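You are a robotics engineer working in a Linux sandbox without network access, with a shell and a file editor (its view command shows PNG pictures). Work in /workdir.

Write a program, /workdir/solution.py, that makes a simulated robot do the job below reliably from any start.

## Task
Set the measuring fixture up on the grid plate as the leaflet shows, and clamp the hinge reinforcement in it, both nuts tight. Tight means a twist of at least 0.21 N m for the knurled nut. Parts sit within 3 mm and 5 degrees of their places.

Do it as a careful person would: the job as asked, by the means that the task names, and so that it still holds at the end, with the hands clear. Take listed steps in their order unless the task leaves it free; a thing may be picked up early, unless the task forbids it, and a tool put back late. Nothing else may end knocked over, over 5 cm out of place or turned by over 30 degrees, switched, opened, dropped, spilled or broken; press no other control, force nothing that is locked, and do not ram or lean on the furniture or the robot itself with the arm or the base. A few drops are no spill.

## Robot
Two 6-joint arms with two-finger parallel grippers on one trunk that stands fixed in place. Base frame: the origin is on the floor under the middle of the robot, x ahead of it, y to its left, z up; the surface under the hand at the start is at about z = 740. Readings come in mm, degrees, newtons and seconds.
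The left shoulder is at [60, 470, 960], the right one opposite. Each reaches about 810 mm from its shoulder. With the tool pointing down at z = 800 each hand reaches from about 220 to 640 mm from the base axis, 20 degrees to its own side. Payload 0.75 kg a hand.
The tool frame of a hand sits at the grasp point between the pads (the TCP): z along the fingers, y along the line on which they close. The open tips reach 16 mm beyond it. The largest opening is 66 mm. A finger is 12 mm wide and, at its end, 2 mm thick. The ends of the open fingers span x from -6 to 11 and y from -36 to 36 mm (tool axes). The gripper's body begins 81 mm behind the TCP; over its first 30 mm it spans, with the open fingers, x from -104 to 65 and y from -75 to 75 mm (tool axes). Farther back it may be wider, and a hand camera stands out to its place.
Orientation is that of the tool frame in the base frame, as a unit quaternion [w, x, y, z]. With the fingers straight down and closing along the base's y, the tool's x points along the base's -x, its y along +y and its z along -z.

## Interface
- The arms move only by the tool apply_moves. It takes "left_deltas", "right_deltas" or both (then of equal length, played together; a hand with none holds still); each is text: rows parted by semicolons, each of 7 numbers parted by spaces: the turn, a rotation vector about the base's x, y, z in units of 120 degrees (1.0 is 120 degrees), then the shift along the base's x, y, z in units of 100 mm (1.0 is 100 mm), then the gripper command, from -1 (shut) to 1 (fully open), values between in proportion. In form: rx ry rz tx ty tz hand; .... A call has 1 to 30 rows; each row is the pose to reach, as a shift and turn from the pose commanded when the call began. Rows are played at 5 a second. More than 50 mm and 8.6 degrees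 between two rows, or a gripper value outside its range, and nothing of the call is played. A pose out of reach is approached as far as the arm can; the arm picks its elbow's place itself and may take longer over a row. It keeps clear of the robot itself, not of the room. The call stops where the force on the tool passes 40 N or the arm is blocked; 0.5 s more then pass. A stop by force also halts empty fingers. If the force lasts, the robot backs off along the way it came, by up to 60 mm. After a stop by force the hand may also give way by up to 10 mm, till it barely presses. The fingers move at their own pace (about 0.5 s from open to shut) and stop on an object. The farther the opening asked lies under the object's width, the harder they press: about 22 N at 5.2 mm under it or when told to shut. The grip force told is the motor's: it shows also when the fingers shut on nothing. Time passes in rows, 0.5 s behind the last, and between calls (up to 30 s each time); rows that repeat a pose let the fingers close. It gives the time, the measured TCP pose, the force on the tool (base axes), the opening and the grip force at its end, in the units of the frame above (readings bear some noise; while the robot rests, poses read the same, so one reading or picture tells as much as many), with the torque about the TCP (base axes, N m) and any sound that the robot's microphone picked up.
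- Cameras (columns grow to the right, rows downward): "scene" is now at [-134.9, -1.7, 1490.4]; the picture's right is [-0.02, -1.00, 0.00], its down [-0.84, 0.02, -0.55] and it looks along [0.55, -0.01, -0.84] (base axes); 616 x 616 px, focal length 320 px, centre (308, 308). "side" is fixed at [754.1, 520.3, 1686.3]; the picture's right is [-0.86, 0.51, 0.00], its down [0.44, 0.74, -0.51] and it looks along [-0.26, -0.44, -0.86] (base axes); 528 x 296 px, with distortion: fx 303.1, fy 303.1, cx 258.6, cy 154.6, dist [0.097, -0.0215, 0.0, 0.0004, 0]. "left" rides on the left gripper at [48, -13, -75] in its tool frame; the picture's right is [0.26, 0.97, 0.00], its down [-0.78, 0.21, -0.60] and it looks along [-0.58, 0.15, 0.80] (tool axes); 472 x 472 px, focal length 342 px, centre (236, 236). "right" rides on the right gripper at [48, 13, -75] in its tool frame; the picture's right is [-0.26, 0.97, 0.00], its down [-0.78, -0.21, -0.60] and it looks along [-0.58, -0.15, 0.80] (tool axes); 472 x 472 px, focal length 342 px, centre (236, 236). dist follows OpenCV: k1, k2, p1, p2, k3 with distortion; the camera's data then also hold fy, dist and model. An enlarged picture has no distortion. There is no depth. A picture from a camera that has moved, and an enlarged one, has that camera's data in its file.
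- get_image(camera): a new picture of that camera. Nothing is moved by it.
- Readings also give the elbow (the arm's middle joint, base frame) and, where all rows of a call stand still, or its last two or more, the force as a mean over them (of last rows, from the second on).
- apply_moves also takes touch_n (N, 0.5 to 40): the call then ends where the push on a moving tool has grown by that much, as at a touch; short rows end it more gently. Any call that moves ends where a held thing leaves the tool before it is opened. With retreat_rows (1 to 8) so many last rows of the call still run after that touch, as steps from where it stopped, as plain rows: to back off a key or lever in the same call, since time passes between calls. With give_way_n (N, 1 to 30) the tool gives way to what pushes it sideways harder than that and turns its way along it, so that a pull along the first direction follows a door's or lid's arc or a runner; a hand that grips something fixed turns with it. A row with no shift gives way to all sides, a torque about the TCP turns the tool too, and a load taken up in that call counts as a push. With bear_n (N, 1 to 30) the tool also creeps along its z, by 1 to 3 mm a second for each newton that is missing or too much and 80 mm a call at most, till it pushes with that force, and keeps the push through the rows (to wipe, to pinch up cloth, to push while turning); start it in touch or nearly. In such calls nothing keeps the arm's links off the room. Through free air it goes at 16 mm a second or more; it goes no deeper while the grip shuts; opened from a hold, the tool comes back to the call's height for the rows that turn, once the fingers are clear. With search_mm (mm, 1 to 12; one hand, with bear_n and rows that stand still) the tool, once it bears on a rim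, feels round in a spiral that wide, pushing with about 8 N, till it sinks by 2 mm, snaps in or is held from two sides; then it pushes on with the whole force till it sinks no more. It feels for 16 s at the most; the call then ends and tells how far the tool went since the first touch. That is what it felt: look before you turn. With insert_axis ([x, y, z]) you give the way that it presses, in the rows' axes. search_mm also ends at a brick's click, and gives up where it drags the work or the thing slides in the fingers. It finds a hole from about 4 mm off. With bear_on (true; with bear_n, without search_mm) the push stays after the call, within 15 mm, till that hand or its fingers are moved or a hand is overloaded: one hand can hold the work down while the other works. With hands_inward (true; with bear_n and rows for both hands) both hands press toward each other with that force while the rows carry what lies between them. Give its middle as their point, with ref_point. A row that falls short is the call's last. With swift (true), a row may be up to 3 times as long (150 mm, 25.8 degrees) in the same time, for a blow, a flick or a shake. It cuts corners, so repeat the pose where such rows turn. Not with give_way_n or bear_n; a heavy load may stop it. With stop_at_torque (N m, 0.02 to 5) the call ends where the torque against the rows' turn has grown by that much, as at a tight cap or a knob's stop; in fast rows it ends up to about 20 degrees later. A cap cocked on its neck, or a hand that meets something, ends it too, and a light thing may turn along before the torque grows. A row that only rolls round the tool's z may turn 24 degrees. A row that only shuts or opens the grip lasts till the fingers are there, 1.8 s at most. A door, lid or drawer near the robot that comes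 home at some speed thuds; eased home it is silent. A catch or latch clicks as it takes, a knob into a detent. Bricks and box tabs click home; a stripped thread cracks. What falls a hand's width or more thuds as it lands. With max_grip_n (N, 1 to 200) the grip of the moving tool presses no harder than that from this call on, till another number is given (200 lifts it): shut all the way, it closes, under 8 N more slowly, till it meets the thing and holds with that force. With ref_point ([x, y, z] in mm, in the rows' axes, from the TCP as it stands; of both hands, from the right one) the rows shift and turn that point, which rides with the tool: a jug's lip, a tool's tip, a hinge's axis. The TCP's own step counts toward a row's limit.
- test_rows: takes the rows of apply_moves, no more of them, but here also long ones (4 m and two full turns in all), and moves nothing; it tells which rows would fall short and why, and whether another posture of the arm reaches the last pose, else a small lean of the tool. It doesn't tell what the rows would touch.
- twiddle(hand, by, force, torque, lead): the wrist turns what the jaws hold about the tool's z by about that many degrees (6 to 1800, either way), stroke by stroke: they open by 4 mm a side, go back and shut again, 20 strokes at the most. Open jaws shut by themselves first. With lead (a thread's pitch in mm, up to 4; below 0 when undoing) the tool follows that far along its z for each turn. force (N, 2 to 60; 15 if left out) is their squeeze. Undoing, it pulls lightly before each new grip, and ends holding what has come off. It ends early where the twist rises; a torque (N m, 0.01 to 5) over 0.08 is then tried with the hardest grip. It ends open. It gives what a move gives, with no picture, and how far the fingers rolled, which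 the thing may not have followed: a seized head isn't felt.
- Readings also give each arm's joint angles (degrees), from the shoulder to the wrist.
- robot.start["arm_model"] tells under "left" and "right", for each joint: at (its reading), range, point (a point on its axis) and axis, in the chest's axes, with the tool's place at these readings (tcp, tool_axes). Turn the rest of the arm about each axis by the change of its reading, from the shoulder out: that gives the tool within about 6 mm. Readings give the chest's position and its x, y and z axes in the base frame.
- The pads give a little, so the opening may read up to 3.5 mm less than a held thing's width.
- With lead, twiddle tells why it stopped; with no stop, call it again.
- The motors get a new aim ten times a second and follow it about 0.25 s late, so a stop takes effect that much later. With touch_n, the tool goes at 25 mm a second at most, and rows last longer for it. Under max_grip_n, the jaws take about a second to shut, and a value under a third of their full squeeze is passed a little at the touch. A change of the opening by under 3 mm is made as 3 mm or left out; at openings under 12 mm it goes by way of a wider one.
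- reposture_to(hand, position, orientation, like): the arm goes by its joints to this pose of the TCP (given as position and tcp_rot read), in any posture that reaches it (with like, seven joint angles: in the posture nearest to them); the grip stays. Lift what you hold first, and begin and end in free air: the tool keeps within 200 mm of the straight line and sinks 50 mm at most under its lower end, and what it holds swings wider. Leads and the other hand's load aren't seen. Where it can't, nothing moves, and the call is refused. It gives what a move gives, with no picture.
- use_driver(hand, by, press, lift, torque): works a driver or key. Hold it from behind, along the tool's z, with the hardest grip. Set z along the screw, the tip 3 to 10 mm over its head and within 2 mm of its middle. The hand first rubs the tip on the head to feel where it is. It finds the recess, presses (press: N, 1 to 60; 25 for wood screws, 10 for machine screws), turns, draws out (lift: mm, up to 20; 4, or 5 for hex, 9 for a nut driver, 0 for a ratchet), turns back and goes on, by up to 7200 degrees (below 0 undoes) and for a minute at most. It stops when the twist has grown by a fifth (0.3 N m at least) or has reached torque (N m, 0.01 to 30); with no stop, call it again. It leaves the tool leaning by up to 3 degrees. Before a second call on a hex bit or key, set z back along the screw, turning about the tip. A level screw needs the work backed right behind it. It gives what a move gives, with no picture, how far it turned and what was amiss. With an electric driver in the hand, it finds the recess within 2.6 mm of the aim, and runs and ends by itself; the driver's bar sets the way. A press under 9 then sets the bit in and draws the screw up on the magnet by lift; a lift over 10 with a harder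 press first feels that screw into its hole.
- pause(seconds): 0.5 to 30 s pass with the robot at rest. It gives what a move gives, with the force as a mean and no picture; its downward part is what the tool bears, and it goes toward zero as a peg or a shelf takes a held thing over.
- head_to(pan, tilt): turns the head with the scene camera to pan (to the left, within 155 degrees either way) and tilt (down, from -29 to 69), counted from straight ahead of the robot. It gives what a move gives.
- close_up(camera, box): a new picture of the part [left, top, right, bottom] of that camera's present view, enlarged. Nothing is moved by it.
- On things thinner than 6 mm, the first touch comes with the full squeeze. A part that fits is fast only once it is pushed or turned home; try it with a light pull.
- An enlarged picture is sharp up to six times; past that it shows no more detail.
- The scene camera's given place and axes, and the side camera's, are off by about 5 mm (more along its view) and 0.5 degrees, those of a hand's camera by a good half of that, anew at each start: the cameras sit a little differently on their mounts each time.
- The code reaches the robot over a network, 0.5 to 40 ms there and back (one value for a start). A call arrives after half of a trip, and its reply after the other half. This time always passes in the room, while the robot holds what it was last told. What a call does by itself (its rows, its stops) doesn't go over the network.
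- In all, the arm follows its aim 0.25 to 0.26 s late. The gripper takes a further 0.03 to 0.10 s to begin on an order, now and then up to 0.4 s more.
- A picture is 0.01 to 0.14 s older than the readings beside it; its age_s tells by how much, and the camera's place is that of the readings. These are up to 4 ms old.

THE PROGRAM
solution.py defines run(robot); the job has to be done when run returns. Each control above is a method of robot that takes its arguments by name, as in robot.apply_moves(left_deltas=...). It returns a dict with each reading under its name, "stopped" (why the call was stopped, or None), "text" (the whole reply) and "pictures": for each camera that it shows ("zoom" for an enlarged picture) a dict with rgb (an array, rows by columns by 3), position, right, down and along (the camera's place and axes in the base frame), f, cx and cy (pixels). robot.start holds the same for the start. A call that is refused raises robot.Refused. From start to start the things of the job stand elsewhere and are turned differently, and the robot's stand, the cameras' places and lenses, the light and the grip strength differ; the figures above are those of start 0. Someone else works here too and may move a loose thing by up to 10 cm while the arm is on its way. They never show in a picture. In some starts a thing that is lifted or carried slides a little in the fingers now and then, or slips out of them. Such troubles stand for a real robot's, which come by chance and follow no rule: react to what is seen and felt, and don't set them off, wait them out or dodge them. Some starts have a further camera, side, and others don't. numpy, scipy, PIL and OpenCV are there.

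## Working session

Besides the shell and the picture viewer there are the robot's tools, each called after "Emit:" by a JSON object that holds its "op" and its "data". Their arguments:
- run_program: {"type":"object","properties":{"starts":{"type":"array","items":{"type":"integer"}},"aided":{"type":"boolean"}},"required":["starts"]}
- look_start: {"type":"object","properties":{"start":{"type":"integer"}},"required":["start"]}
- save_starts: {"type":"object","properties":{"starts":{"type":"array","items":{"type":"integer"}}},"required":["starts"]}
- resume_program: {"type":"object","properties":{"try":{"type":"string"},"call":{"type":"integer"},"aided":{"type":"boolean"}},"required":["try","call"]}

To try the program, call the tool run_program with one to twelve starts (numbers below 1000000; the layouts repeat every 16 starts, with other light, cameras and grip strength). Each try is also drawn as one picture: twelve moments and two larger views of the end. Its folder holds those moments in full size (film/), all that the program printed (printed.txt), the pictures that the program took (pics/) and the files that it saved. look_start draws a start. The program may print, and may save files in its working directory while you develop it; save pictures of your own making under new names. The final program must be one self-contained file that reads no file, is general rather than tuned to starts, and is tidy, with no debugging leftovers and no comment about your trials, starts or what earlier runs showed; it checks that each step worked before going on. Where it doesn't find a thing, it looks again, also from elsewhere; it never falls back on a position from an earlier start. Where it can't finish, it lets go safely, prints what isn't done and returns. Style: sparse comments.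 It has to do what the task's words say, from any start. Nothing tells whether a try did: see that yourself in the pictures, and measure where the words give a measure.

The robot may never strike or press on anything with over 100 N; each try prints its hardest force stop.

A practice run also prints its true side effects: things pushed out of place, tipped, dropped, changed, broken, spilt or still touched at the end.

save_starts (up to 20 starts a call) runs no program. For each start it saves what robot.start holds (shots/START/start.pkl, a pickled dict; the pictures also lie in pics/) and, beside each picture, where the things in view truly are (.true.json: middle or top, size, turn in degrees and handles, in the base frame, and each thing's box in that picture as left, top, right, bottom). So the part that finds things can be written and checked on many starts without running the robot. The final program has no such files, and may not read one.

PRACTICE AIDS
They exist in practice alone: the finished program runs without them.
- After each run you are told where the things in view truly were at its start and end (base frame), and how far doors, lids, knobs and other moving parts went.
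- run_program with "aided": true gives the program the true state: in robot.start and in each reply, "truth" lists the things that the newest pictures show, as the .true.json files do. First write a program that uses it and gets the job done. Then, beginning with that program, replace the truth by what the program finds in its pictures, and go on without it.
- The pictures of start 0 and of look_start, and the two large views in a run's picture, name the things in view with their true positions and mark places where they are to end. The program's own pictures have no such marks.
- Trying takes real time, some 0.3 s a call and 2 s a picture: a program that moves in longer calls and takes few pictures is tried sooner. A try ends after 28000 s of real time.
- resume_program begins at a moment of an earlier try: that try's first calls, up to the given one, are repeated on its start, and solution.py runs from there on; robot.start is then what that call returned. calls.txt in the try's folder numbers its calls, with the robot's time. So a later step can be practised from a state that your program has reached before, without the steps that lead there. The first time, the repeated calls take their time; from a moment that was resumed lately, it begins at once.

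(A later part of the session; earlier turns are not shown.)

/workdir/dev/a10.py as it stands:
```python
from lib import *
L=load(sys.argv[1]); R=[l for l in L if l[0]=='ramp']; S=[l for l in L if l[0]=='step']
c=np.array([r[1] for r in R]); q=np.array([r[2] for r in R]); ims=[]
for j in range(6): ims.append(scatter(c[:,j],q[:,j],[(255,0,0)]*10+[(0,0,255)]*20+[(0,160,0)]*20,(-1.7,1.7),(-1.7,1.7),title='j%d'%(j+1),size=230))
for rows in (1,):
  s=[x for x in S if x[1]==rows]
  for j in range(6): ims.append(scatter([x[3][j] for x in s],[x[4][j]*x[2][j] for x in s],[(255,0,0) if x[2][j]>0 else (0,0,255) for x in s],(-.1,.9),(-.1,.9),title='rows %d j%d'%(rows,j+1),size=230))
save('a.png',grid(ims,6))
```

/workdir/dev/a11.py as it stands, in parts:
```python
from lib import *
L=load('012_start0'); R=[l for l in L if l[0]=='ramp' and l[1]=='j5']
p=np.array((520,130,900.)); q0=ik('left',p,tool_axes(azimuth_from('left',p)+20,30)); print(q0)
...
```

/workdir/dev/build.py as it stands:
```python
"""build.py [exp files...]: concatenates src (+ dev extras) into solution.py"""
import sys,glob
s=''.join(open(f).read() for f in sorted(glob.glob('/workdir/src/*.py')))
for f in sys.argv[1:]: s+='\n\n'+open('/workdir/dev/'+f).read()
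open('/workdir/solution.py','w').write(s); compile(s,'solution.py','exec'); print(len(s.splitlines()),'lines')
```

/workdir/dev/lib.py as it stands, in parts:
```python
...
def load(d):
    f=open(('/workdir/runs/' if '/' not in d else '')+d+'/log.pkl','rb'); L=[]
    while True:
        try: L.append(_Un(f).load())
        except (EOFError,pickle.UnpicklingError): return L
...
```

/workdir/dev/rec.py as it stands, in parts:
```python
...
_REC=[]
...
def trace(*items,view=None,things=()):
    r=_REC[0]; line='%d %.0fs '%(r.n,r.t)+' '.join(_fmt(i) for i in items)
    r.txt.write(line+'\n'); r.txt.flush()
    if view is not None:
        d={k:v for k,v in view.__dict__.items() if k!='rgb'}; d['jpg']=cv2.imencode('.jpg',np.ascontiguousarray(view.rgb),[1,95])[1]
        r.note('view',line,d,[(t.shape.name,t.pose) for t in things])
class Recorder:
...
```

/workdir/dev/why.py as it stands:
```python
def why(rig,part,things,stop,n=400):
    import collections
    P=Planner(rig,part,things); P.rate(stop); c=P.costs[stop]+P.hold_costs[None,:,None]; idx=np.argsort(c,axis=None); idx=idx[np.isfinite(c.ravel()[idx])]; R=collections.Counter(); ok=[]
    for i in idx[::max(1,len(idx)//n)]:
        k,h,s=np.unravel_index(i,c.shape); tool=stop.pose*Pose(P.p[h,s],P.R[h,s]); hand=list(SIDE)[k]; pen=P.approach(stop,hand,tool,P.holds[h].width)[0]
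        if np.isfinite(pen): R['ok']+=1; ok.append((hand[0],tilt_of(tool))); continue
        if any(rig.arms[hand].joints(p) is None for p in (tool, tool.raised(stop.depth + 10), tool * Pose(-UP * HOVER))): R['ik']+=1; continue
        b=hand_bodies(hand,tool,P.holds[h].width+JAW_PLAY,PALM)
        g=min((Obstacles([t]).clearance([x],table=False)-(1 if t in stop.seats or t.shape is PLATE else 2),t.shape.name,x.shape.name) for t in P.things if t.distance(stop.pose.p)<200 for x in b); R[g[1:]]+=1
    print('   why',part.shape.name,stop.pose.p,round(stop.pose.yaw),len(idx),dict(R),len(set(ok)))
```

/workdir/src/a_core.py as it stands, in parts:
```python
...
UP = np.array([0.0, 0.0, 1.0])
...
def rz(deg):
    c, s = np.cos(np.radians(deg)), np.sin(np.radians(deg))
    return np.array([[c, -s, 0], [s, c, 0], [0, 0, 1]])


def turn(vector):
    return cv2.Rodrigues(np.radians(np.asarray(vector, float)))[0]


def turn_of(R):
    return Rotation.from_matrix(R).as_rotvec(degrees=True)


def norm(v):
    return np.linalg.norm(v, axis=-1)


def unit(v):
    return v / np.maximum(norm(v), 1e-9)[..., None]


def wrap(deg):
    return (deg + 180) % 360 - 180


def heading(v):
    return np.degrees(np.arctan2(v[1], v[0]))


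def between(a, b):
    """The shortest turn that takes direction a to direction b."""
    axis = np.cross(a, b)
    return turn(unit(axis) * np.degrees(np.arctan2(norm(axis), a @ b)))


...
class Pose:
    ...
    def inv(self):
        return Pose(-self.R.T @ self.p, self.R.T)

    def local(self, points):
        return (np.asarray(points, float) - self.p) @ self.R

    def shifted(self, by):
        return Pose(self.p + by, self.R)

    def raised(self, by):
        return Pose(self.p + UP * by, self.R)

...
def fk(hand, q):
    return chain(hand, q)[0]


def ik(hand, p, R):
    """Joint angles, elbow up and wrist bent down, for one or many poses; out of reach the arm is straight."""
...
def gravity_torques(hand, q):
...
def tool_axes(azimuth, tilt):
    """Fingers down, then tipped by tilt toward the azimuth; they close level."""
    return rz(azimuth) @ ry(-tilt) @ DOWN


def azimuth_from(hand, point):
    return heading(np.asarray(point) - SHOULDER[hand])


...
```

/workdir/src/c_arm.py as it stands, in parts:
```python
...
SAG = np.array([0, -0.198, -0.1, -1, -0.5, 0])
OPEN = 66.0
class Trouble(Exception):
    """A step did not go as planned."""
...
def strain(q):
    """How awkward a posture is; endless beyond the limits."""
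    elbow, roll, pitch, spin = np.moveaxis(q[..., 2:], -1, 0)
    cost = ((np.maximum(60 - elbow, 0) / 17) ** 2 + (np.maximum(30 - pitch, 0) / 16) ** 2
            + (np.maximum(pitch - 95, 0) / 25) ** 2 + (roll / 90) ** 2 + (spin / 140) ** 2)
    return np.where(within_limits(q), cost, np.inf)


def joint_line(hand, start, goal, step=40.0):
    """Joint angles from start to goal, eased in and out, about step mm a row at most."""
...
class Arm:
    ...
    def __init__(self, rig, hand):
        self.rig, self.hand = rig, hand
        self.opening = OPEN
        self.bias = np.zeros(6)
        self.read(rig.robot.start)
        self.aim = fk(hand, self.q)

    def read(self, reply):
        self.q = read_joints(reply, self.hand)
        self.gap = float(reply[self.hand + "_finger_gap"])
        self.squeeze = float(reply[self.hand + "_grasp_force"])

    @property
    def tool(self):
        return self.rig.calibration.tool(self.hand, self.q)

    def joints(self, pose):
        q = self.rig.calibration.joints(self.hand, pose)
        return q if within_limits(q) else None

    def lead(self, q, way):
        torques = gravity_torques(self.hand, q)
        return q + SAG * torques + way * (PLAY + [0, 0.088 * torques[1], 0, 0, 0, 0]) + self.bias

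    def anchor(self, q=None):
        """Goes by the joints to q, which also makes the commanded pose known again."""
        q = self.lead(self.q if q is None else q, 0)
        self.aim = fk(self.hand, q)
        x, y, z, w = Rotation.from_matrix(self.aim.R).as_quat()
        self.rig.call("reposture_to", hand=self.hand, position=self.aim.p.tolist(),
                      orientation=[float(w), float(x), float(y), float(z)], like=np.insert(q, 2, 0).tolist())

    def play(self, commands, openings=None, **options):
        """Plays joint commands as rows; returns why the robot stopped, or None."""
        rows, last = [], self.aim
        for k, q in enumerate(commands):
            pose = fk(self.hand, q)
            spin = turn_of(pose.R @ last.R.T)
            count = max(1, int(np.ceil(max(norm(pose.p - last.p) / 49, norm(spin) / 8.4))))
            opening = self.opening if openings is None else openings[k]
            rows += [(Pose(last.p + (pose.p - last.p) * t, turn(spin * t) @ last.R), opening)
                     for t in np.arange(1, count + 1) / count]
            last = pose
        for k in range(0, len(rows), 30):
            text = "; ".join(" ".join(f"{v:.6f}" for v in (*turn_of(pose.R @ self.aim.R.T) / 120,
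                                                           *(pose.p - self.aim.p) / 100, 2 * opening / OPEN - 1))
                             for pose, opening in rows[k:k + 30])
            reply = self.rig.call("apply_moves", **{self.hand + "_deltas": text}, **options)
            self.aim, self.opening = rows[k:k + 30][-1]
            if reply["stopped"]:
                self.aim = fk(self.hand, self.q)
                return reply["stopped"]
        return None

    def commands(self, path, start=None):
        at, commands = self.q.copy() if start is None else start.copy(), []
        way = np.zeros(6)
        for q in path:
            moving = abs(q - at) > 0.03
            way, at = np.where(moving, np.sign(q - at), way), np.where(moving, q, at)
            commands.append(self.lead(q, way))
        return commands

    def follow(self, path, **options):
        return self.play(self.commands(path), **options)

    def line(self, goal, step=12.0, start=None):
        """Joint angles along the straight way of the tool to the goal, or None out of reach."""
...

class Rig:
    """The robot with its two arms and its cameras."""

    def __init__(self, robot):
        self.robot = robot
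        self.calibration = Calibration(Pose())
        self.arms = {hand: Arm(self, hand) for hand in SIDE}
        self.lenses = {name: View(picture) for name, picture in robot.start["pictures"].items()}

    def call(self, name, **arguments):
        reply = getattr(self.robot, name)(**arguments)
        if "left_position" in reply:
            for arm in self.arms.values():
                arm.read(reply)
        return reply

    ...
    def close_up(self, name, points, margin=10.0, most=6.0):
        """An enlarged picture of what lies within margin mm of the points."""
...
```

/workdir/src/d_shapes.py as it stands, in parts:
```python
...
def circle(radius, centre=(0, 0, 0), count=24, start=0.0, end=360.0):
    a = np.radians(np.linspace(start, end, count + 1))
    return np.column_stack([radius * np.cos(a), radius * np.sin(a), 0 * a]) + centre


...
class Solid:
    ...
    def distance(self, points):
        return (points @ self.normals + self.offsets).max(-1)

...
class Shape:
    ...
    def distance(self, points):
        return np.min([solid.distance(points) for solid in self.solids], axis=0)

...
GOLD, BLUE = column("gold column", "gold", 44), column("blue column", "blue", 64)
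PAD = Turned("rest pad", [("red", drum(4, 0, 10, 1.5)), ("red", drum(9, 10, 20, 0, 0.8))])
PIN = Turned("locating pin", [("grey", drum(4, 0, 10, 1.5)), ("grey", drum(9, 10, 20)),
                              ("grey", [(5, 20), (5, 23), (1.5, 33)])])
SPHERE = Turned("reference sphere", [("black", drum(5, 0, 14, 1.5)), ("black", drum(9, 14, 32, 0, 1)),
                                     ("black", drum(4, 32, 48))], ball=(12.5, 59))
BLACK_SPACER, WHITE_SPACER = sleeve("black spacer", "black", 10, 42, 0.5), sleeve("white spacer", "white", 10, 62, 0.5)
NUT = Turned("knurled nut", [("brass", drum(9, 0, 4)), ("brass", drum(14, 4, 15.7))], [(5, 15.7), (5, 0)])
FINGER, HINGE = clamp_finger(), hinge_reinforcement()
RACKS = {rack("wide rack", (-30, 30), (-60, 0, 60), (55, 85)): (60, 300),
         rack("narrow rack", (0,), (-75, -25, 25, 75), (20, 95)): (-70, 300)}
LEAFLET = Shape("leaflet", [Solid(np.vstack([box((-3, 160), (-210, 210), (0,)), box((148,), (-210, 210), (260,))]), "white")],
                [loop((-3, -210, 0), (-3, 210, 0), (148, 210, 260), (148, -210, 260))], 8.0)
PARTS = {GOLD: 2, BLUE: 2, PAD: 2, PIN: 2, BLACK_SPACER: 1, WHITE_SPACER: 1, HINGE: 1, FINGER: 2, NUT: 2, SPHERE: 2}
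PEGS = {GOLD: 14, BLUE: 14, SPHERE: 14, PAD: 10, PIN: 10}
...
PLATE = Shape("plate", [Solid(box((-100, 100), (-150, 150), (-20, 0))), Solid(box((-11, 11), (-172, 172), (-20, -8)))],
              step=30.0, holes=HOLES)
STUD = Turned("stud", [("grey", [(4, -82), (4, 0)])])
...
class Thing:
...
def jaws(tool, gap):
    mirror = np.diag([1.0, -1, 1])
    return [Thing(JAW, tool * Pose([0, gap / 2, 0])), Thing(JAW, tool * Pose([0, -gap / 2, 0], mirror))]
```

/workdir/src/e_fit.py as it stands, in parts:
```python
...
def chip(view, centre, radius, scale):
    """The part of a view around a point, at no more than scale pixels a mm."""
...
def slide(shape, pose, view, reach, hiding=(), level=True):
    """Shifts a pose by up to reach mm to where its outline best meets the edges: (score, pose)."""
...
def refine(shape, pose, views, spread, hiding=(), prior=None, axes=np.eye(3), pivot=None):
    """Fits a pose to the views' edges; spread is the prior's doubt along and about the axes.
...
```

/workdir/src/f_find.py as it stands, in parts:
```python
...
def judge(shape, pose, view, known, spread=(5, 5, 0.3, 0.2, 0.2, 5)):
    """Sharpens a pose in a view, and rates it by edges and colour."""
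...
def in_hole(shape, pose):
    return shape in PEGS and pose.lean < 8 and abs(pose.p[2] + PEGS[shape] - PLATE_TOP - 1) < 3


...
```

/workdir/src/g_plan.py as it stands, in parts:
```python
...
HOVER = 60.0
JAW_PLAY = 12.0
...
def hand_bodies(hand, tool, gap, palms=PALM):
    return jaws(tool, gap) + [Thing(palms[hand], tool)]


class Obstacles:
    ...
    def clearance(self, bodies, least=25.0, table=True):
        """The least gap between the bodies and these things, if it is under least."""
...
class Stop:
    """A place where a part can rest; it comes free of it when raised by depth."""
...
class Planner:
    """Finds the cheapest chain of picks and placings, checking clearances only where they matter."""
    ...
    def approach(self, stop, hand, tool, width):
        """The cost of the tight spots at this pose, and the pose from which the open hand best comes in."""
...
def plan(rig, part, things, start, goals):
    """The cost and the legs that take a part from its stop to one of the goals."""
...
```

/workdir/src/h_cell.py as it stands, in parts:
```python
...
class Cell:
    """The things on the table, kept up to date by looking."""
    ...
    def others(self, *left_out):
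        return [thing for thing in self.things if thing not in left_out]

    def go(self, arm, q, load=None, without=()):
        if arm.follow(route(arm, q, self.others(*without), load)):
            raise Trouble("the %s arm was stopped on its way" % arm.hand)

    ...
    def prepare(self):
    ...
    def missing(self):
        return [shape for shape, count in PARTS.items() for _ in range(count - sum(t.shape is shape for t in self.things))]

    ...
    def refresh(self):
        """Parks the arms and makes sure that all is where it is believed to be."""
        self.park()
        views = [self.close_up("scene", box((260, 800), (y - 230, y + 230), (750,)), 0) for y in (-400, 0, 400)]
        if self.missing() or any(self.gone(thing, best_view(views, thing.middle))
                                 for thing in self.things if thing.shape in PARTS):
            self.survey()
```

Emit:
{"op": "run_program", "data": {"starts": [0]}}

```text
start 0: the program ran to its end; ended at 77 s after 101 calls; force stops 0; side effects: none; picture: runs/015_start0/film.png
truly, at the start (base frame, mm): short gold column middle [726.0, 355.0, 762.0], turned 174.0 degrees; locating pin middle [376.0, 129.0, 757.0], turned -74.0 degrees; short gold column middle [688.0, 270.0, 762.0], turned 30.0 degrees; rest pad middle [588.0, 386.0, 750.0], turned 179.0 degrees; tall blue column middle [542.0, 159.0, 772.0], turned -159.0 degrees; locating pin middle [432.0, 390.0, 757.0], turned -25.0 degrees; tall blue column middle [518.0, 214.0, 772.0], turned -121.0 degrees; rest pad middle [413.0, 14.0, 750.0], turned 127.0 degrees; reference sphere middle [281.0, 221.0, 776.0], turned -102.0 degrees; reference sphere middle [278.0, 139.0, 776.0], turned -32.0 degrees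; hinge reinforcement middle [580.0, -472.0, 755.0], turned 84.0 degrees; short black spacer middle [392.0, -200.0, 761.0], turned -140.0 degrees; clamp finger middle [463.0, -251.0, 745.0], turned 115.0 degrees; long white spacer middle [283.0, -97.0, 771.0], turned -120.0 degrees; clamp finger middle [721.0, -328.0, 745.0], turned -61.0 degrees; knurled nut middle [484.0, -372.0, 748.0], turned 100.0 degrees
truly, at the end (base frame, mm): short gold column middle [726.0, 355.0, 762.0], turned 174.0 degrees; locating pin middle [376.0, 129.0, 757.0], turned -74.0 degrees; short gold column middle [688.0, 270.0, 762.0], turned 30.0 degrees; rest pad middle [588.0, 386.0, 750.0], turned 179.0 degrees; tall blue column middle [542.0, 159.0, 772.0], turned -159.0 degrees; locating pin middle [432.0, 390.0, 757.0], turned -25.0 degrees; tall blue column middle [518.0, 214.0, 772.0], turned -121.0 degrees; rest pad middle [413.0, 14.0, 750.0], turned 127.0 degrees; reference sphere middle [281.0, 221.0, 776.0], turned -102.0 degrees; reference sphere middle [278.0, 139.0, 776.0], turned -32.0 degrees; hinge reinforcement middle [580.0, -472.0, 755.0], turned 84.0 degrees; short black spacer middle [392.0, -200.0, 761.0], turned -140.0 degrees; clamp finger middle [463.0, -251.0, 745.0], turned 115.0 degrees; long white spacer middle [283.0, -97.0, 771.0], turned -120.0 degrees; clamp finger middle [721.0, -328.0, 745.0], turned -61.0 degrees; knurled nut middle [484.0, -372.0, 748.0], turned 100.0 degrees
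0.732 t: 38.4
left_position: [509.9, 128.5, 890.7]
left_tcp_rot: [0.239, 0.134, 0.961, -0.034]
left_wrist_force: [-5.1, 4.4, 2.7]
left_moment: [-0.21, -0.25, -0.1]
left_finger_gap: 65.9
left_grasp_force: 0.0
left_joint angles: [41.3, 30.6, 0.0, 83.1, -17.5, 42.0, 35.9]
left_elbow: [212.9, 335.1, 1187.9]
r
```

```bash
cd /workdir/dev && python3 a10.py 015_start0
```

```text
(no output)
```

View /workdir/tmp/a.png

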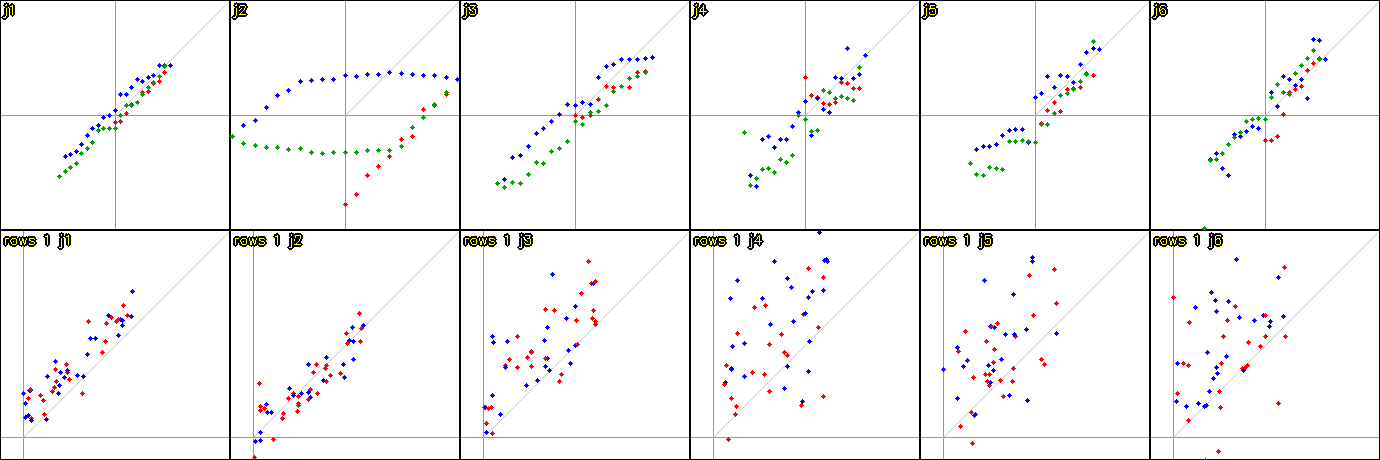

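```bash
cd /workdir/dev && cat > a12.py <<'EOF'
from lib import *
p=np.array((520,130,900.)); q0=ik('left',p,tool_axes(azimuth_from('left',p)+20,30)); c0=q0+SAG*gravity_torques('left',q0)
data=[]
for run in ('012_start0','013_start0','011_start0','015_start0'):
    R=[l for l in load(run) if l[0]=='ramp']
    for name in dict.fromkeys(r[1] if len(r)==4 else run for r in R):
        rr=[r for r in R if len(r)==3 or r[1]==name]
        data.append((name,np.array([c0+r[-2] for r in rr]),np.array([q0+r[-1] for r in rr])))
def reps():
    for seq in ('xyz','XYZ','zyz','ZXZ','yxz','zxy'):
        yield seq,(lambda R,s=seq:Rotation.from_matrix(R).as_euler(s)),(lambda v,s=seq:Rotation.from_euler(s,v).as_matrix())
    yield 'rotvec',lambda R:Rotation.from_matrix(R).as_rotvec(),lambda v:Rotation.from_rotvec(v).as_matrix()
    yield 'quat',lambda R:Rotation.from_matrix(R).as_quat(),lambda v:Rotation.from_quat(v).as_matrix()
    yield 'mat',lambda R:R,orthonormal
    for a,b in ((0,1),(2,0),(2,1),(1,2),(0,2)):
        def back(M,a=a,b=b):
            u=unit(M[:,a]); v=unit(M[:,b]-u*(u@M[:,b])); O=np.zeros((3,3)); O[:,a]=u;O[:,b]=v;c=3-a-b; O[:,c]=np.cross(O[:,(c+1)%3],O[:,(c+2)%3]); return O
        yield '6d%d%d'%(a,b),(lambda R:R),back
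out=[]
def score(f):
    num=np.zeros(6);a=np.zeros(6);b=np.zeros(6)
    for name,C,Q in data:
        A=np.array([f(c) for c in C]); dA=np.diff(A-C,axis=0); dQ=np.diff(Q-C,axis=0); num+=(dA*dQ).sum(0); a+=(dA**2).sum(0); b+=(dQ**2).sum(0)
    return num/np.sqrt(a*b+1e-9)
for name,to,back in reps():
    for step in (.005,.01,np.radians(.5),np.radians(1)):
        def f(c):
            P=fk('left',c); return ik('left',P.p,back(np.round(to(P.R)/step)*step))
        s=score(f); out.append((s[3:].mean(),name,step,s))
for o in sorted(out,key=lambda o:-o[0])[:5]: print(o)
for step in (.5,1,2): print('pos',step,score(lambda c:ik('left',np.round(fk('left',c).p/step)*step,fk('left',c).R)))
for name,C,Q in data[:16]:
    d=abs(np.diff(Q,axis=0)).max(1); print(name,np.nonzero(d>.13)[0]+1)
EOF
python3 a12.py
```

```text
(np.float64(0.13732411493647853), 'ZXZ', 0.005, array([ 0.08, -0.01,  0.02,  0.2 ,  0.04,  0.17]))
(np.float64(0.136969447608332), '6d02', np.float64(0.017453292519943295), array([ 0.05, -0.01, -0.04,  0.17,  0.04,  0.2 ]))
(np.float64(0.11685969220236687), 'rotvec', 0.01, array([-0.02,  0.03,  0.03,  0.14,  0.05,  0.16]))
(np.float64(0.09424979846468783), 'quat', 0.01, array([ 0.11,  0.  ,  0.03,  0.21, -0.06,  0.14]))
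(np.float64(0.08951488763217573), 'zxy', 0.005, array([-0.05,  0.04,  0.06,  0.1 ,  0.16,  0.01]))
pos 0.5 [ 0.02 -0.04  0.02  0.15  0.13  0.1 ]
pos 1 [ 0.01  0.04 -0.   -0.03 -0.07  0.07]
pos 2 [ 0.01  0.01 -0.01 -0.02 -0.02  0.01]
zero []
j5 [ 6 13 23 24]
j6 [10 11 14 25]
j1 [10 28 29]
j5 tiny []
j5 stop [1 4 6 9]
j3 [ 4  5  8 11 12 13 15 21 25 27 29]
j5 touch [ 1 11 21 27 29]
x [ 1  7  9 11 18]
y [ 2 10 14 18]
z [14 21]
xy 1 [ 1  4  5  6  7  8 11 13 14 17 19 20 23]
rx [ 1  7 11 17]
ry [ 2  7 11 15 20 21 22]
rz [ 5 15 23]
z+ [ 3  5 12 14 16 21]
```

```bash
cd /workdir && cat > dev/x10.py <<'EOF'
def run(robot):
    robot=Recorder(robot); rig=Rig(robot); arm=rig.arms['left']; rng=np.random.default_rng(3)
    def shift(v,rows):
        rig.call('apply_moves',left_deltas=';'.join('0 0 0 %f %f %f 1'%tuple(v/100*min(1,(k+1)/rows)) for k in range(rows))); arm.aim=arm.aim.shifted(v)
    arm.anchor(ik('left',np.array((520,130,960.)),tool_axes(-30,30)))
    for n in range(40):
        p=np.array((520,100,890.))+rng.uniform(-1,1,3)*[70,80,10]; goal=Pose(p,tool_axes(azimuth_from('left',p)+rng.uniform(-30,30),rng.uniform(20,40)))
        if arm.joints(goal) is None or arm.joints(goal)[2]<50: continue
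        arm.follow(joint_line('left',arm.q,arm.joints(goal.raised(35))))
        path=arm.line(goal.raised(16),6); arm.follow(path)
        mode=n%4; E=[]; gain,step=((1,2.3),(.7,2.3),(1,1.2),(.7,1.2))[mode]
        for k in range(8):
            e=goal.p-arm.tool.p; E.append(e)
            shift(np.r_[gain*e[:2],-step],1)
        trace(mode,np.array([norm(e[:2]) for e in E]).round(1).tolist(),E[-1]@rz(azimuth_from('left',p)),norm(turn_of(goal.R@arm.tool.R.T)),arm.q[2])
EOF
sed -i 's/^PLAY = .*/PLAY = np.array([0.12, 0.54, 0.38, 0.08, 0.17, 0.1])/' src/c_arm.py
python3 dev/build.py rec.py x10.py
```

```text
1775 lines
```

Emit:
{"op": "run_program", "data": {"starts": [0]}}

```text
start 0: the program ran to its end; ended at 326 s after 371 calls; force stops 0; side effects: none; picture: runs/016_start0/film.png
truly, at the start (base frame, mm): short gold column middle [726.0, 355.0, 762.0], turned 174.0 degrees; locating pin middle [376.0, 129.0, 757.0], turned -74.0 degrees; short gold column middle [688.0, 270.0, 762.0], turned 30.0 degrees; rest pad middle [588.0, 386.0, 750.0], turned 179.0 degrees; tall blue column middle [542.0, 159.0, 772.0], turned -159.0 degrees; locating pin middle [432.0, 390.0, 757.0], turned -25.0 degrees; tall blue column middle [518.0, 214.0, 772.0], turned -121.0 degrees; rest pad middle [413.0, 14.0, 750.0], turned 127.0 degrees; reference sphere middle [281.0, 221.0, 776.0], turned -102.0 degrees; reference sphere middle [278.0, 139.0, 776.0], turned -32.0 degrees; hinge reinforcement middle [580.0, -472.0, 755.0], turned 84.0 degrees; short black spacer middle [392.0, -200.0, 761.0], turned -140.0 degrees; clamp finger middle [463.0, -251.0, 745.0], turned 115.0 degrees; long white spacer middle [283.0, -97.0, 771.0], turned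 -120.0 degrees; clamp finger middle [721.0, -328.0, 745.0], turned -61.0 degrees; knurled nut middle [484.0, -372.0, 748.0], turned 100.0 degrees
truly, at the end (base frame, mm): short gold column middle [726.0, 355.0, 762.0], turned 174.0 degrees; locating pin middle [376.0, 129.0, 757.0], turned -74.0 degrees; short gold column middle [688.0, 270.0, 762.0], turned 30.0 degrees; rest pad middle [588.0, 386.0, 750.0], turned 179.0 degrees; tall blue column middle [542.0, 159.0, 772.0], turned -159.0 degrees; locating pin middle [432.0, 390.0, 757.0], turned -25.0 degrees; tall blue column middle [518.0, 214.0, 772.0], turned -121.0 degrees; rest pad middle [413.0, 14.0, 750.0], turned 127.0 degrees; reference sphere middle [281.0, 221.0, 776.0], turned -102.0 degrees; reference sphere middle [278.0, 139.0, 776.0], turned -32.0 degrees; hinge reinforcement middle [580.0, -472.0, 755.0], turned 84.0 degrees; short black spacer middle [392.0, -200.0, 761.0], turned -140.0 degrees; clamp finger middle [463.0, -251.0, 745.0], turned 115.0 degrees; long white spacer middle [283.0, -97.0, 771.0], turned -120.0 degrees; clamp finger middle [721.0, -328.0, 745.0], turned -61.0 degrees; knurled nut middle [484.0, -372.0, 748.0], turned 100.0 degrees
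```

```bash
cd /workdir && cut -d' ' -f3- runs/016_start0/trace.txt | sort -s -k1,1 | sed 's/0 / /g'
```

```text
 (0.7 0.3 0.3 0.4 0.2 0.7 0.6 0.40) [0.3 -0.2 -0.3] 0.19 74.12
 (0.7 0.8 0.8 0.2 0.2 0.2 0.4 0.40) [-0.2 0.4 0.3] 0.26 114.09
 (1.4 1.4 0.6 0.3 1.0 1.1 1.4 0.50) [0.4 -0.3 -0.2] 0.35 67.92
 (0.8 0.1 0.2 0.1 0.4 0.6 0.4 0.20) [-0.1 -0.1 0.4] 0.33 104.40
 (0.3 0.3 0.3 0.6 0.7 0.7 0.6 1.00) [0.5 0.8 1.0] 0.57 91.15
 (1.4 1.1 0.4 0.2 1.1 0.8 0.7 0.60) [-0.5 0.3 -0.7] 0.26 69.98
 (0.4 0.3 0.7 0.7 0.8 0.3 0.2 0.70) [0.6 -0.3 -0.3] 0.22 77.47
 (0.2 0.4 0.1 0.2 0.2 0.3 0.7 0.20) [0.2 0.1 -1.0] 0.33 94.50
 (1.7 0.9 1.3 1.3 1.2 0.3 1.2 2.30) [-2.1 0.9 1.3] 0.18 102.70
 (0.5 0.2 0.5 0.2 0.3 0.9 0.9 0.40) [0.1 0.3 -0.1] 0.5 64.41
1 (0.5 0.3 0.3 0.1 0.5 1.0 0.5 0.70) [0.6 -0.4 1.0] 0.19 71.68
1 (0.9 0.7 0.2 0.4 0.6 0.4 0.7 0.60) [0.02 0.6 -0.6] 0.21 74.31
1 (1.6 0.9 0.5 0.5 0.7 0.6 0.9 1.10) [-1. 0.5 -0.4] 0.34 77.46
1 (1.1 0.5 0.6 0.8 1.1 0.7 1.0 0.30) [0.3 0.1 -0.4] 0.41 98.27
1 (0.4 0.1 0.2 0.2 0.5 0.7 0.5 1.10) [-1. 0.5 -0.4] 0.21 63.99
1 (1.0 1.0 1.2 1.0 0.3 0.3 1.2 1.00) [0.6 0.8 -0.3] 0.13 88.19
1 (1.3 0.5 0.8 0.5 0.9 1.1 0.9 0.60) [-0.3 0.5 0.6] 0.11 68.86
1 (0.5 0.2 0.3 0.4 0.3 0.6 1.1 0.60) [0.6 0.06 1.0] 0.5 68.02
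2 (0.3 0.2 0.2 0.1 0.2 0.3 0.5 0.30) [-0.07 0.3 -7.7] 0.12 88.34
2 (0.7 0.2 0.8 0.8 0.5 0.7 0.7 0.70) [0.7 -0.06 -6.4] 0.4 55.58
2 (0.8 0.5 0.9 1.1 0.8 0.7 0.7 0.70) [0.5 -0.5 -5.3] 0.36 73.99
2 (1.5 0.8 1.1 1.2 1.0 1.0 0.8 1.30) [-0.4 -1.2 -2.6] 0.75 76.66
2 (1.1 1.2 1.1 1.0 0.7 0.6 1.3 2.10) [-1.8 1. -4.6] 0.26 70.38
2 (0.3 0.3 0.5 0.8 0.5 0.5 0.7 1.00) [0.6 0.8 -5.3] 0.42 56.40
2 (0.4 0.5 0.6 0.9 0.8 0.7 0.3 0.70) [0.1 0.7 -5.1] 0.39 84.80
2 (1.1 0.5 0.9 1.1 1.0 0.4 0.4 0.30) [-0.2 -0.3 -7.8] 0.17 93.92
2 (1.1 1.2 1.5 1.1 0.6 0.4 0.1 0.90) [-0.6 -0.7 -4.5] 0.15 95.43
2 (0.7 0.9 1.0 1.4 0.7 0.2 0.6 1.20) [-1.2 -0.1 -5.1] 0.14 81.34
3 (1.0 1.1 1.3 0.4 0.2 1.3 1.6 0.70) [-0.4 0.6 -2.9] 0.5 56.82
3 (0.3 0.8 0.8 0.8 0.7 0.9 1.1 1.30) [0.8 1. -6.8] 0.2 82.16
3 (0.4 0.5 0.2 0.3 0.2 0.3 0.3 0.40) [0.4 0.03 -7.5] 0.19 75.24
3 (0.8 0.6 0.9 0.9 0.9 1.3 1.1 0.50) [0.4 0.4 -3.8] 0.65 71.00
3 (1.6 0.5 0.7 0.7 0.7 0.7 0.3 0.30) [0.1 -0.2 -8.5] 0.38 97.77
3 (1.3 0.6 0.3 1.1 1.1 1.1 1.4 1.20) [1.1 -0.4 -4.3] 0.32 87.97
3 (0.6 0.3 0.3 0.3 0.3 0.0 0.2 0.20) [0.2 0.06 -7.9] 0.22 87.62
3 (0.9 0.7 0.5 0.5 0.6 1.1 1.2 1.10) [0.8 0.8 -6.7] 0.32 87.18
3 (1.1 0.2 0.5 1.0 1.1 1.1 1.3 1.00) [1. 0.1 -4.2] 0.62 84.01
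```

```bash
cd /workdir && python3 - <<'EOF'
s=open('src/c_arm.py').read()
a=s.index("    def play(self, commands"); b=s.index("    def commands(self")
s=s[:a]+'''    def send(self, poses, **options):
        """Plays commanded poses as rows; returns why the robot stopped, or None."""
        for k in range(0, len(poses), 30):
            text = "; ".join(" ".join(f"{v:.6f}" for v in (*turn_of(pose.R @ self.aim.R.T) / 120,
                                                           *(pose.p - self.aim.p) / 100, 2 * self.opening / OPEN - 1))
                             for pose in poses[k:k + 30])
            reply = self.rig.call("apply_moves", **{self.hand + "_deltas": text}, **options)
            self.aim = fk(self.hand, self.q) if reply["stopped"] else poses[k:k + 30][-1]
            if reply["stopped"]:
                return reply["stopped"]
        return None

    def follow(self, path, **options):
        """Goes through these joint angles; returns why the robot stopped, or None."""
        poses, at, way = [self.aim], self.q, np.zeros(6)
        for q in path:
            moving = abs(q - at) > 0.03
            way, at = np.where(moving, np.sign(q - at), way), np.where(moving, q, at)
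            last, pose = poses[-1], fk(self.hand, self.lead(q, way))
            spin = turn_of(pose.R @ last.R.T)
            count = max(1, int(np.ceil(max(norm(pose.p - last.p) / 49, norm(spin) / 8.4))))
            poses += [Pose(last.p + (pose.p - last.p) * t, turn(spin * t) @ last.R) for t in np.arange(1, count + 1) / count]
        return self.send(poses[1:], **options)

    def line(self, goal, step=12.0):
        """Joint angles along the straight way of the tool to the goal."""
        start = self.tool
        spin = turn_of(goal.R @ start.R.T)
        count = int(np.ceil(max(norm(goal.p - start.p), 4 * norm(spin), 0.1) / step))
        path = [self.joints(Pose(start.p + (goal.p - start.p) * t, turn(spin * t) @ start.R))
                for t in np.arange(1, count + 1) / count]
        if any(q is None for q in path):
            raise Trouble("the %s hand cannot reach" % self.hand)
        return path

    def glide(self, goal, step=12.0):
        if self.follow(self.line(goal, step)):
            raise Trouble("the %s hand was stopped" % self.hand)

    def shift(self, by, step=4.0):
        """Moves the command without a turn, which the arm follows most truly."""
        count = max(1, int(np.ceil(norm(by) / step)))
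        if self.send([self.aim.shifted(by * t) for t in np.arange(1, count + 1) / count]):
            raise Trouble("the %s hand was stopped" % self.hand)

    def creep(self, point, goal, way, press=3.0, steer=1.0):
        """Takes a point of the tool to the goal in short steps along a way, steering as it goes.

        It ends early where the command has run so far ahead; returns the way left and that lead."""
        lead = 0.0
        for _ in range(40):
            before = self.tool(point)
            ahead = (goal - before) @ way
            if ahead < 0.6 or lead > press:
                break
            aside, step = goal - before - ahead * way, np.clip(ahead, 1.1, 2.3)
            self.shift(step * way + steer * aside * min(1, 2 / max(norm(aside), 1e-6)))
            lead = max(0.0, lead + step - (self.tool(point) - before) @ way)
        return ahead, lead

    def grip(self, opening):
        self.opening = min(opening, OPEN)
        self.send([self.aim] * 2)


'''+s[s.index("class Rig:"):]
s=s.replace("        self.bias = np.zeros(6)\n","").replace(" + self.bias","")
s=s.replace('''        self.squeeze = float(reply[self.hand + "_grasp_force"])
''','''        self.squeeze = float(reply[self.hand + "_grasp_force"])
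        self.force, self.moment = (np.array(reply[self.hand + name]) for name in ("_wrist_force", "_moment"))
''')
open('src/c_arm.py','w').write(s)
EOF
cat > src/i_work.py <<'EOF'


# ---------------------------------------------------------------- taking and placing

PINCH = np.array([2.5, 0, 8])
PROBES = np.vstack([np.zeros((2, 3)), circle(1.2, count=6)[[0, 3, 1, 4, 2, 5]], circle(2.3, count=8)[1:]])


def upright_like(pose, shape, like):
    """The same pose of a turned part, spun about its own axis to be nearest to another."""
    if not isinstance(shape, Turned):
        return pose
    return Pose(pose.p, between(like.R[:, 2], pose.R[:, 2]) @ like.R)


class Worker:
    """One hand's work with one part."""

    def __init__(self, cell, hand, part):
        self.cell, self.rig, self.arm, self.hand = cell, cell.rig, cell.arms[hand], hand
        self.part, self.shape, self.load = part, part.shape, None

    def own_jaws(self):
        return jaws(self.arm.tool, self.arm.gap)

    def look_at_part(self, reach=20):
        """Finds the part from close by; False if it is not as it was thought to be."""
        part, shape = self.part, self.shape
        view = self.cell.close_up(self.hand, part.pose(shape.corners), reach + 2)
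        known = [thing for thing in self.cell.others(part) if thing.distance(part.middle) < 150] + self.own_jaws()
        pose = slide(shape, part.pose, chip(view, part.middle, shape.size + reach, 1.6), reach, known)[1]
        seen = judge(shape, pose, view, known, (5, 5, 1, 0.5, 0.5, 5))
        trace("hover", seen.middle - part.middle, wrap(seen.pose.yaw - part.pose.yaw), seen.score, view=view, things=[seen])  # dev
        if seen.score < 0.4:
            return False
        part.pose = upright_like(seen.pose, shape, part.pose)
        return True

    def way_in(self, stop, tool, width):
        """The shift from the tool's place at a stop to where the open hand comes from."""
        hover = Planner(self.rig, self.part, self.cell.things).approach(stop, self.hand, tool, width)[1]
        return (hover or tool.raised(0.8 * HOVER)).p - tool.p

    def pick(self, leg):
        arm, part = self.arm, self.part
        relative, way = part.pose.inv() * leg.pick, self.way_in(leg.start, leg.pick, leg.hold.width)
        self.cell.go(arm, arm.joints(leg.pick.shifted(way)))
        if not self.look_at_part():
            raise Trouble("the %s is not where it was" % self.shape.name)
        grasp = part.pose * relative
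        arm.opening = min(OPEN, leg.hold.width + JAW_PLAY)
        arm.glide(grasp.shifted(0.7 * way))
        arm.glide(grasp.shifted(5 * unit(way)), 8)
        arm.creep(PINCH, grasp(PINCH), -unit(way))
        before = arm.tool
        arm.grip(0)
        trace("grasp", grasp.local(before.p), arm.gap, arm.squeeze)  # dev
        if abs(arm.gap + 1.2 - leg.hold.width) > 3.5:
            raise Trouble("the %s was missed" % self.shape.name)
        held = before.inv() * part.pose
        self.load = Thing(self.shape, held.shifted([0, (leg.hold.tool.inv().p - held.p)[1], 0]))
        arm.glide(arm.tool.raised(leg.start.depth + 8), 4)
        arm.glide(arm.tool.raised(22))
        self.look_in_hand()

    def look_in_hand(self):
        tool, shape = self.arm.tool, self.shape
        pose = tool * self.load.pose
        view = self.cell.close_up(self.hand, pose(shape.corners), 8)
        hiding = self.own_jaws() + [thing for thing in self.cell.others(self.part) if thing.distance(tool.p) < 90]
        pivot = pose.local(tool(PINCH))
        pose = slide(shape, pose, chip(view, pose(shape.middle), shape.size + 8, 3), 4, hiding, level=False)[1]
        pose, score, _ = refine(shape, pose, [chip(view, pose(shape.middle), shape.size + 4, 9)], (1.5, 1, 1.5, 1, 5, 1),
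                                hiding, tool * self.load.pose, tool.R, pivot)
        held = upright_like(tool.inv() * pose, shape, self.load.pose)
        trace("in hand", score, held(pivot) - self.load.pose(pivot), turn_of(held.R @ self.load.pose.R.T),  # dev
              view=view, things=[Thing(shape, pose)])  # dev
        if score < 0.3:
            raise Trouble("the %s is not in the hand" % shape.name)
        self.load.pose = held

    def holding_at(self, pose):
        """The tool's pose that brings the load to a pose."""
        return pose * self.load.pose.inv()

    def offset(self, goal):
        return goal.inv() * self.arm.tool * self.load.pose

    def enter(self, goal, depth):
        """Feels the load into its hole, or over its stud or pins."""
        arm = self.arm
        for probe in PROBES:
            arm.glide(self.holding_at(goal.shifted(probe).raised(depth + 8)), 6)
            left, lead = arm.creep(self.load.pose.p, goal.p + probe + UP * (depth - 4), -UP, 3.5)
            trace("enter", probe, self.offset(goal).p - UP * depth, self.offset(goal).lean, lead)  # dev
            if left < 1.3:
                return
            arm.glide(self.holding_at(goal.raised(depth + 14)), 6)
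            self.look_in_hand()
        raise Trouble("the %s does not go in" % self.shape.name)

    def lower(self, goal):
        """Takes the load straight down until it bears."""
        arm = self.arm
        height = (arm.tool * self.load.pose).p[2] - goal.p[2]
        arm.shift(-UP * max(height - 1, 0))
        _, lead = arm.creep(self.load.pose.p, goal.p - 3 * UP, -UP, 2.5, 0)
        trace("home", self.offset(goal).p, self.offset(goal).lean, lead, arm.force)  # dev
        arm.shift(UP * lead)

    def carry(self, goal, depth):
        self.cell.go(self.arm, self.arm.joints(self.holding_at(goal.raised(depth + 16))), self.load, [self.part])
        self.look_in_hand()

    def release(self, stop, width):
        self.part.pose, self.load = upright_like(stop.pose, self.shape, self.arm.tool * self.load.pose), None
        self.arm.grip(width + JAW_PLAY)
        self.withdraw(stop, width)

    def withdraw(self, stop, width):
        self.arm.glide(self.arm.tool.shifted(self.way_in(stop, self.arm.tool, width)), 10)

    def place(self, leg):
        stop = leg.stop
        goal = upright_like(stop.pose, self.shape, leg.place * self.load.pose)
        self.carry(goal, stop.depth)
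        if stop.depth:
            self.enter(goal, stop.depth)
        else:
            self.arm.glide(self.holding_at(goal.raised(3)), 6)
        self.lower(goal)
        self.release(stop, leg.hold.width)
        self.look_at_part(4)


# ---------------------------------------------------------------- running a nut down its stud

PITCH = 1.25


class NutRunner(Worker):
    def swing(self, seat, hold, height):
        """The nut's turns, falling, through which the hand can follow it in this hold."""
        arm, obstacles = self.arm, Obstacles([t for t in self.cell.others(self.part) if t.distance(seat.p) < 330])
        centre = azimuth_from(self.hand, seat.p) - heading(-hold.R[:, 0])

        def free(angle):
            for rise in {0, height}:
                tool = Pose(seat.p + UP * rise, rz(angle)) * hold
                q = arm.joints(tool)
                if q is None or q[2] < 56 or strain(q) > 2.5 or obstacles.clearance(hand_bodies(self.hand, tool, 44), 3) < 1.5:
                    return False
            return True

        sides = [list(itertools.takewhile(free, centre + way * np.arange(0, 61, 6))) for way in (1, -1)]
        return sides[0][::-1] + sides[1][1:]

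    def along(self, seat, hold, angles, height, pitch):
        poses = [Pose(seat.p + UP * (height + pitch * (angle - angles[0]) / 360), rz(angle)) * hold for angle in angles]
        return [self.arm.joints(pose) for pose in poses]

    def twist(self, seat):
        return self.arm.moment[2] + np.cross(self.arm.tool.p - seat.p, self.arm.force)[2] / 1000

    def place(self, leg):
        arm, seat, height = self.arm, leg.stop.pose, leg.stop.depth
        hold = self.load.pose.inv()
        angles = self.swing(seat, hold, height)
        trace("swing", np.array(angles))  # dev
        goal = Pose(seat.p, rz(angles[0]))
        self.carry(goal, height)
        checkpoint(self)  # dev
        self.start(seat, angles, height)

    def start(self, seat, angles, height):
        arm, goal = self.arm, Pose(seat.p, rz(angles[0]))
        arm.glide(self.holding_at(goal.raised(height + 8)), 6)
        left, lead = arm.creep(self.load.pose.p, goal.p + UP * (height - 4), -UP, 3.0)
        trace("on stud", self.offset(goal).p - UP * height, self.offset(goal).lean, lead, arm.force)  # dev
        self.look_in_hand()
        stopped = arm.follow(self.along(seat, self.load.pose.inv(), angles, self.offset(goal).p[2] - 2, PITCH))
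        trace("turned", self.offset(seat).p - UP * height, self.offset(goal).lean, self.twist(seat), arm.force, stopped)  # dev
        self.look_in_hand()
        arm.glide(arm.tool.raised(4), 2)
        trace("pulled", self.offset(seat).p - UP * height, arm.force)  # dev
        self.look_in_hand()
        raise Trouble("stop here")
EOF
cat >> dev/rec.py <<'EOF'
_SHAPES={s.name:s for s in [*PARTS,*RACKS,PLATE,STUD,LEAFLET]}
class _Ck(_pk.Pickler):
    def persistent_id(s,o):
        if isinstance(o,Shape): return ('shape',o.name)
        if isinstance(o,Recorder): return ('robot',)
        if isinstance(o,type) and o.__module__==Pose.__module__: return ('class',o.__name__)
        if isinstance(o,np.ndarray) and o.dtype==np.uint8 and o.size>1e4: return ('rgb',)
    def reducer_override(s,o):
        if not isinstance(o,type) and type(o).__module__==Pose.__module__ and hasattr(o,'__dict__') and not callable(o) or isinstance(o,Pose):
            return (object.__new__,(type(o),),o.__dict__)
        return NotImplemented
class _Rk(_pk.Unpickler):
    def persistent_load(s,i): return {'shape':lambda:_SHAPES[i[1]],'robot':lambda:_REC[0],'class':lambda:globals()[i[1]],'rgb':lambda:None}[i[0]]()
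def checkpoint(obj):
    n=_REC[0].n; _Ck(open('ck%d.pkl'%n,'wb')).dump(obj); trace('ck',n)
def restore(run,n):
    _REC[0].n=n; return _Rk(open('/workdir/runs/%s/ck%d.pkl'%(run,n),'rb')).load()
EOF
cat > dev/x8.py <<'EOF'
_G=[(GOLD,(25,75,-14),14),(GOLD,(-25,75,-14),14),(BLUE,(25,-75,-14),14),(BLUE,(-25,-75,-14),14),(PAD,(25,75,20),10),(PAD,(25,-75,40),10),(PIN,(-25,75,20),10),(PIN,(-25,-75,40),10),
(BLACK_SPACER,(75,75,0),62),(WHITE_SPACER,(75,-75,0),82),(HINGE,(0,0,40),14),(FINGER,(75,75,42),20),(FINGER,(75,-75,62),20),(NUT,(75,75,52),10),(NUT,(75,-75,72),10),(SPHERE,(-75,125,-14),14),(SPHERE,(-75,-125,-14),14)]
def job(cell):
    for sh,at,depth in _G:
        goal=Stop(cell.plate*Pose(at),depth)
        if any(t.placed and t.shape is sh and norm(t.pose.p-goal.pose.p)<4 for t in cell.things): continue
        for attempt in range(5):
            cell.refresh(); things=cell.things; checkpoint(cell)
            goal.seats=tuple(t for t in things if t.placed and (t.distance(goal.pose.p)<3 or (sh in(FINGER,NUT) and t.shape in (HINGE,FINGER))))
            legs=None
            for part in sorted([t for t in things if t.shape is sh and not t.placed],key=lambda t:-t.pose.p[1]*np.sign(at[1])):
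                cost,legs=plan(cell.rig,part,things,Stop(part.pose,PEGS[sh] if in_hole(sh,part.pose) else 0),[goal])
                if legs: break
            if not legs: raise Trouble('no plan for '+sh.name)
            leg=legs[0]; w=(NutRunner if sh is NUT and leg.stop is goal else Worker)(cell,leg.hand,part)
            trace('=====',sh.name,cost,[(l.hand,round(float(np.degrees(np.arccos(-l.place.R[2,2]))*np.sign(-l.place.R[2,0])))) for l in legs],leg.hold.tool.p,leg.hold.width)
            try: w.pick(leg); w.place(leg)
            except Trouble as e:
                trace('TROUBLE',str(e))
                if w.load and w.arm.gap>10: raise
                w.arm.grip(50); w.arm.glide(w.arm.tool.raised(30)); continue
            if leg.stop is goal: part.placed=True; part.pose=goal.pose; break
        else: raise Trouble('gave up')
def run(robot):
    robot=Recorder(robot); cell=Cell(robot); t0=_tm.time()
    try:
        cell.prepare(); trace('missing',[s.name for s in cell.missing()]); job(cell)
    except Exception as e:
        trace(_tb.format_exc()[-500:]); print(repr(e))
EOF
python3 dev/build.py rec.py x8.py; cd dev; timeout 100 python3 p1.py 0 7 12 13 2>&1 | cut -c1-400
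```

```text
1862 lines
{'gold col': 648, 'blue col': 648, 'rest pad': 361, 'locating': 393, 'black sp': 648, 'white sp': 648, 'hinge re': 438, 'clamp fi': 1296, 'knurled ': 394, 'referenc': 679} 2.1796751022338867
0 y-34 1s gold:1L35 gold:1L30 blue:5L20R20 blue:4L45 pad:3L35 pad:2R20 pin:2L20 pin:2R35 blac:7R5L40 whit:1R25 hing:2R-35 fing:8R0L35 fing:2R30 nut:3L40 nut:2R25 sphe:0L0 sphe:1R25
7 y-131 1s gold:3L45 gold:0R15 blue:0R5 blue:4R50 pad:10L-35R35 pad:8L35R20 pin:3L35 pin:1R0 blac:2R35 whit:1R15 hing:1R10 fing:4R35 fing:1R10 nut:2R35 nut:1R15 sphe:1L15 sphe:4R45
12 y-27 1s gold:1L35 gold:3L50 blue:1R35 blue:3L45 pad:3L-35 pad:7L20R20 pin:1L20 pin:1R20 blac:3L45 whit:2R30 hing:2R30 fing:8R0L35 fing:2R20 nut:5R55 nut:2R30 sphe:0L0 sphe:4L50
13 y60 1s gold:0L10 gold:0L0 blue:6L60 blue:1L25 pad:2L20 pad:3L35 pin:2L25 pin:4L60 blac:2L40 whit:3R40 hing:6R10L20 fing:6R0L20 fing:5R45 nut:7R25L20 nut:3R45 sphe:0L0 sphe:2L30
```

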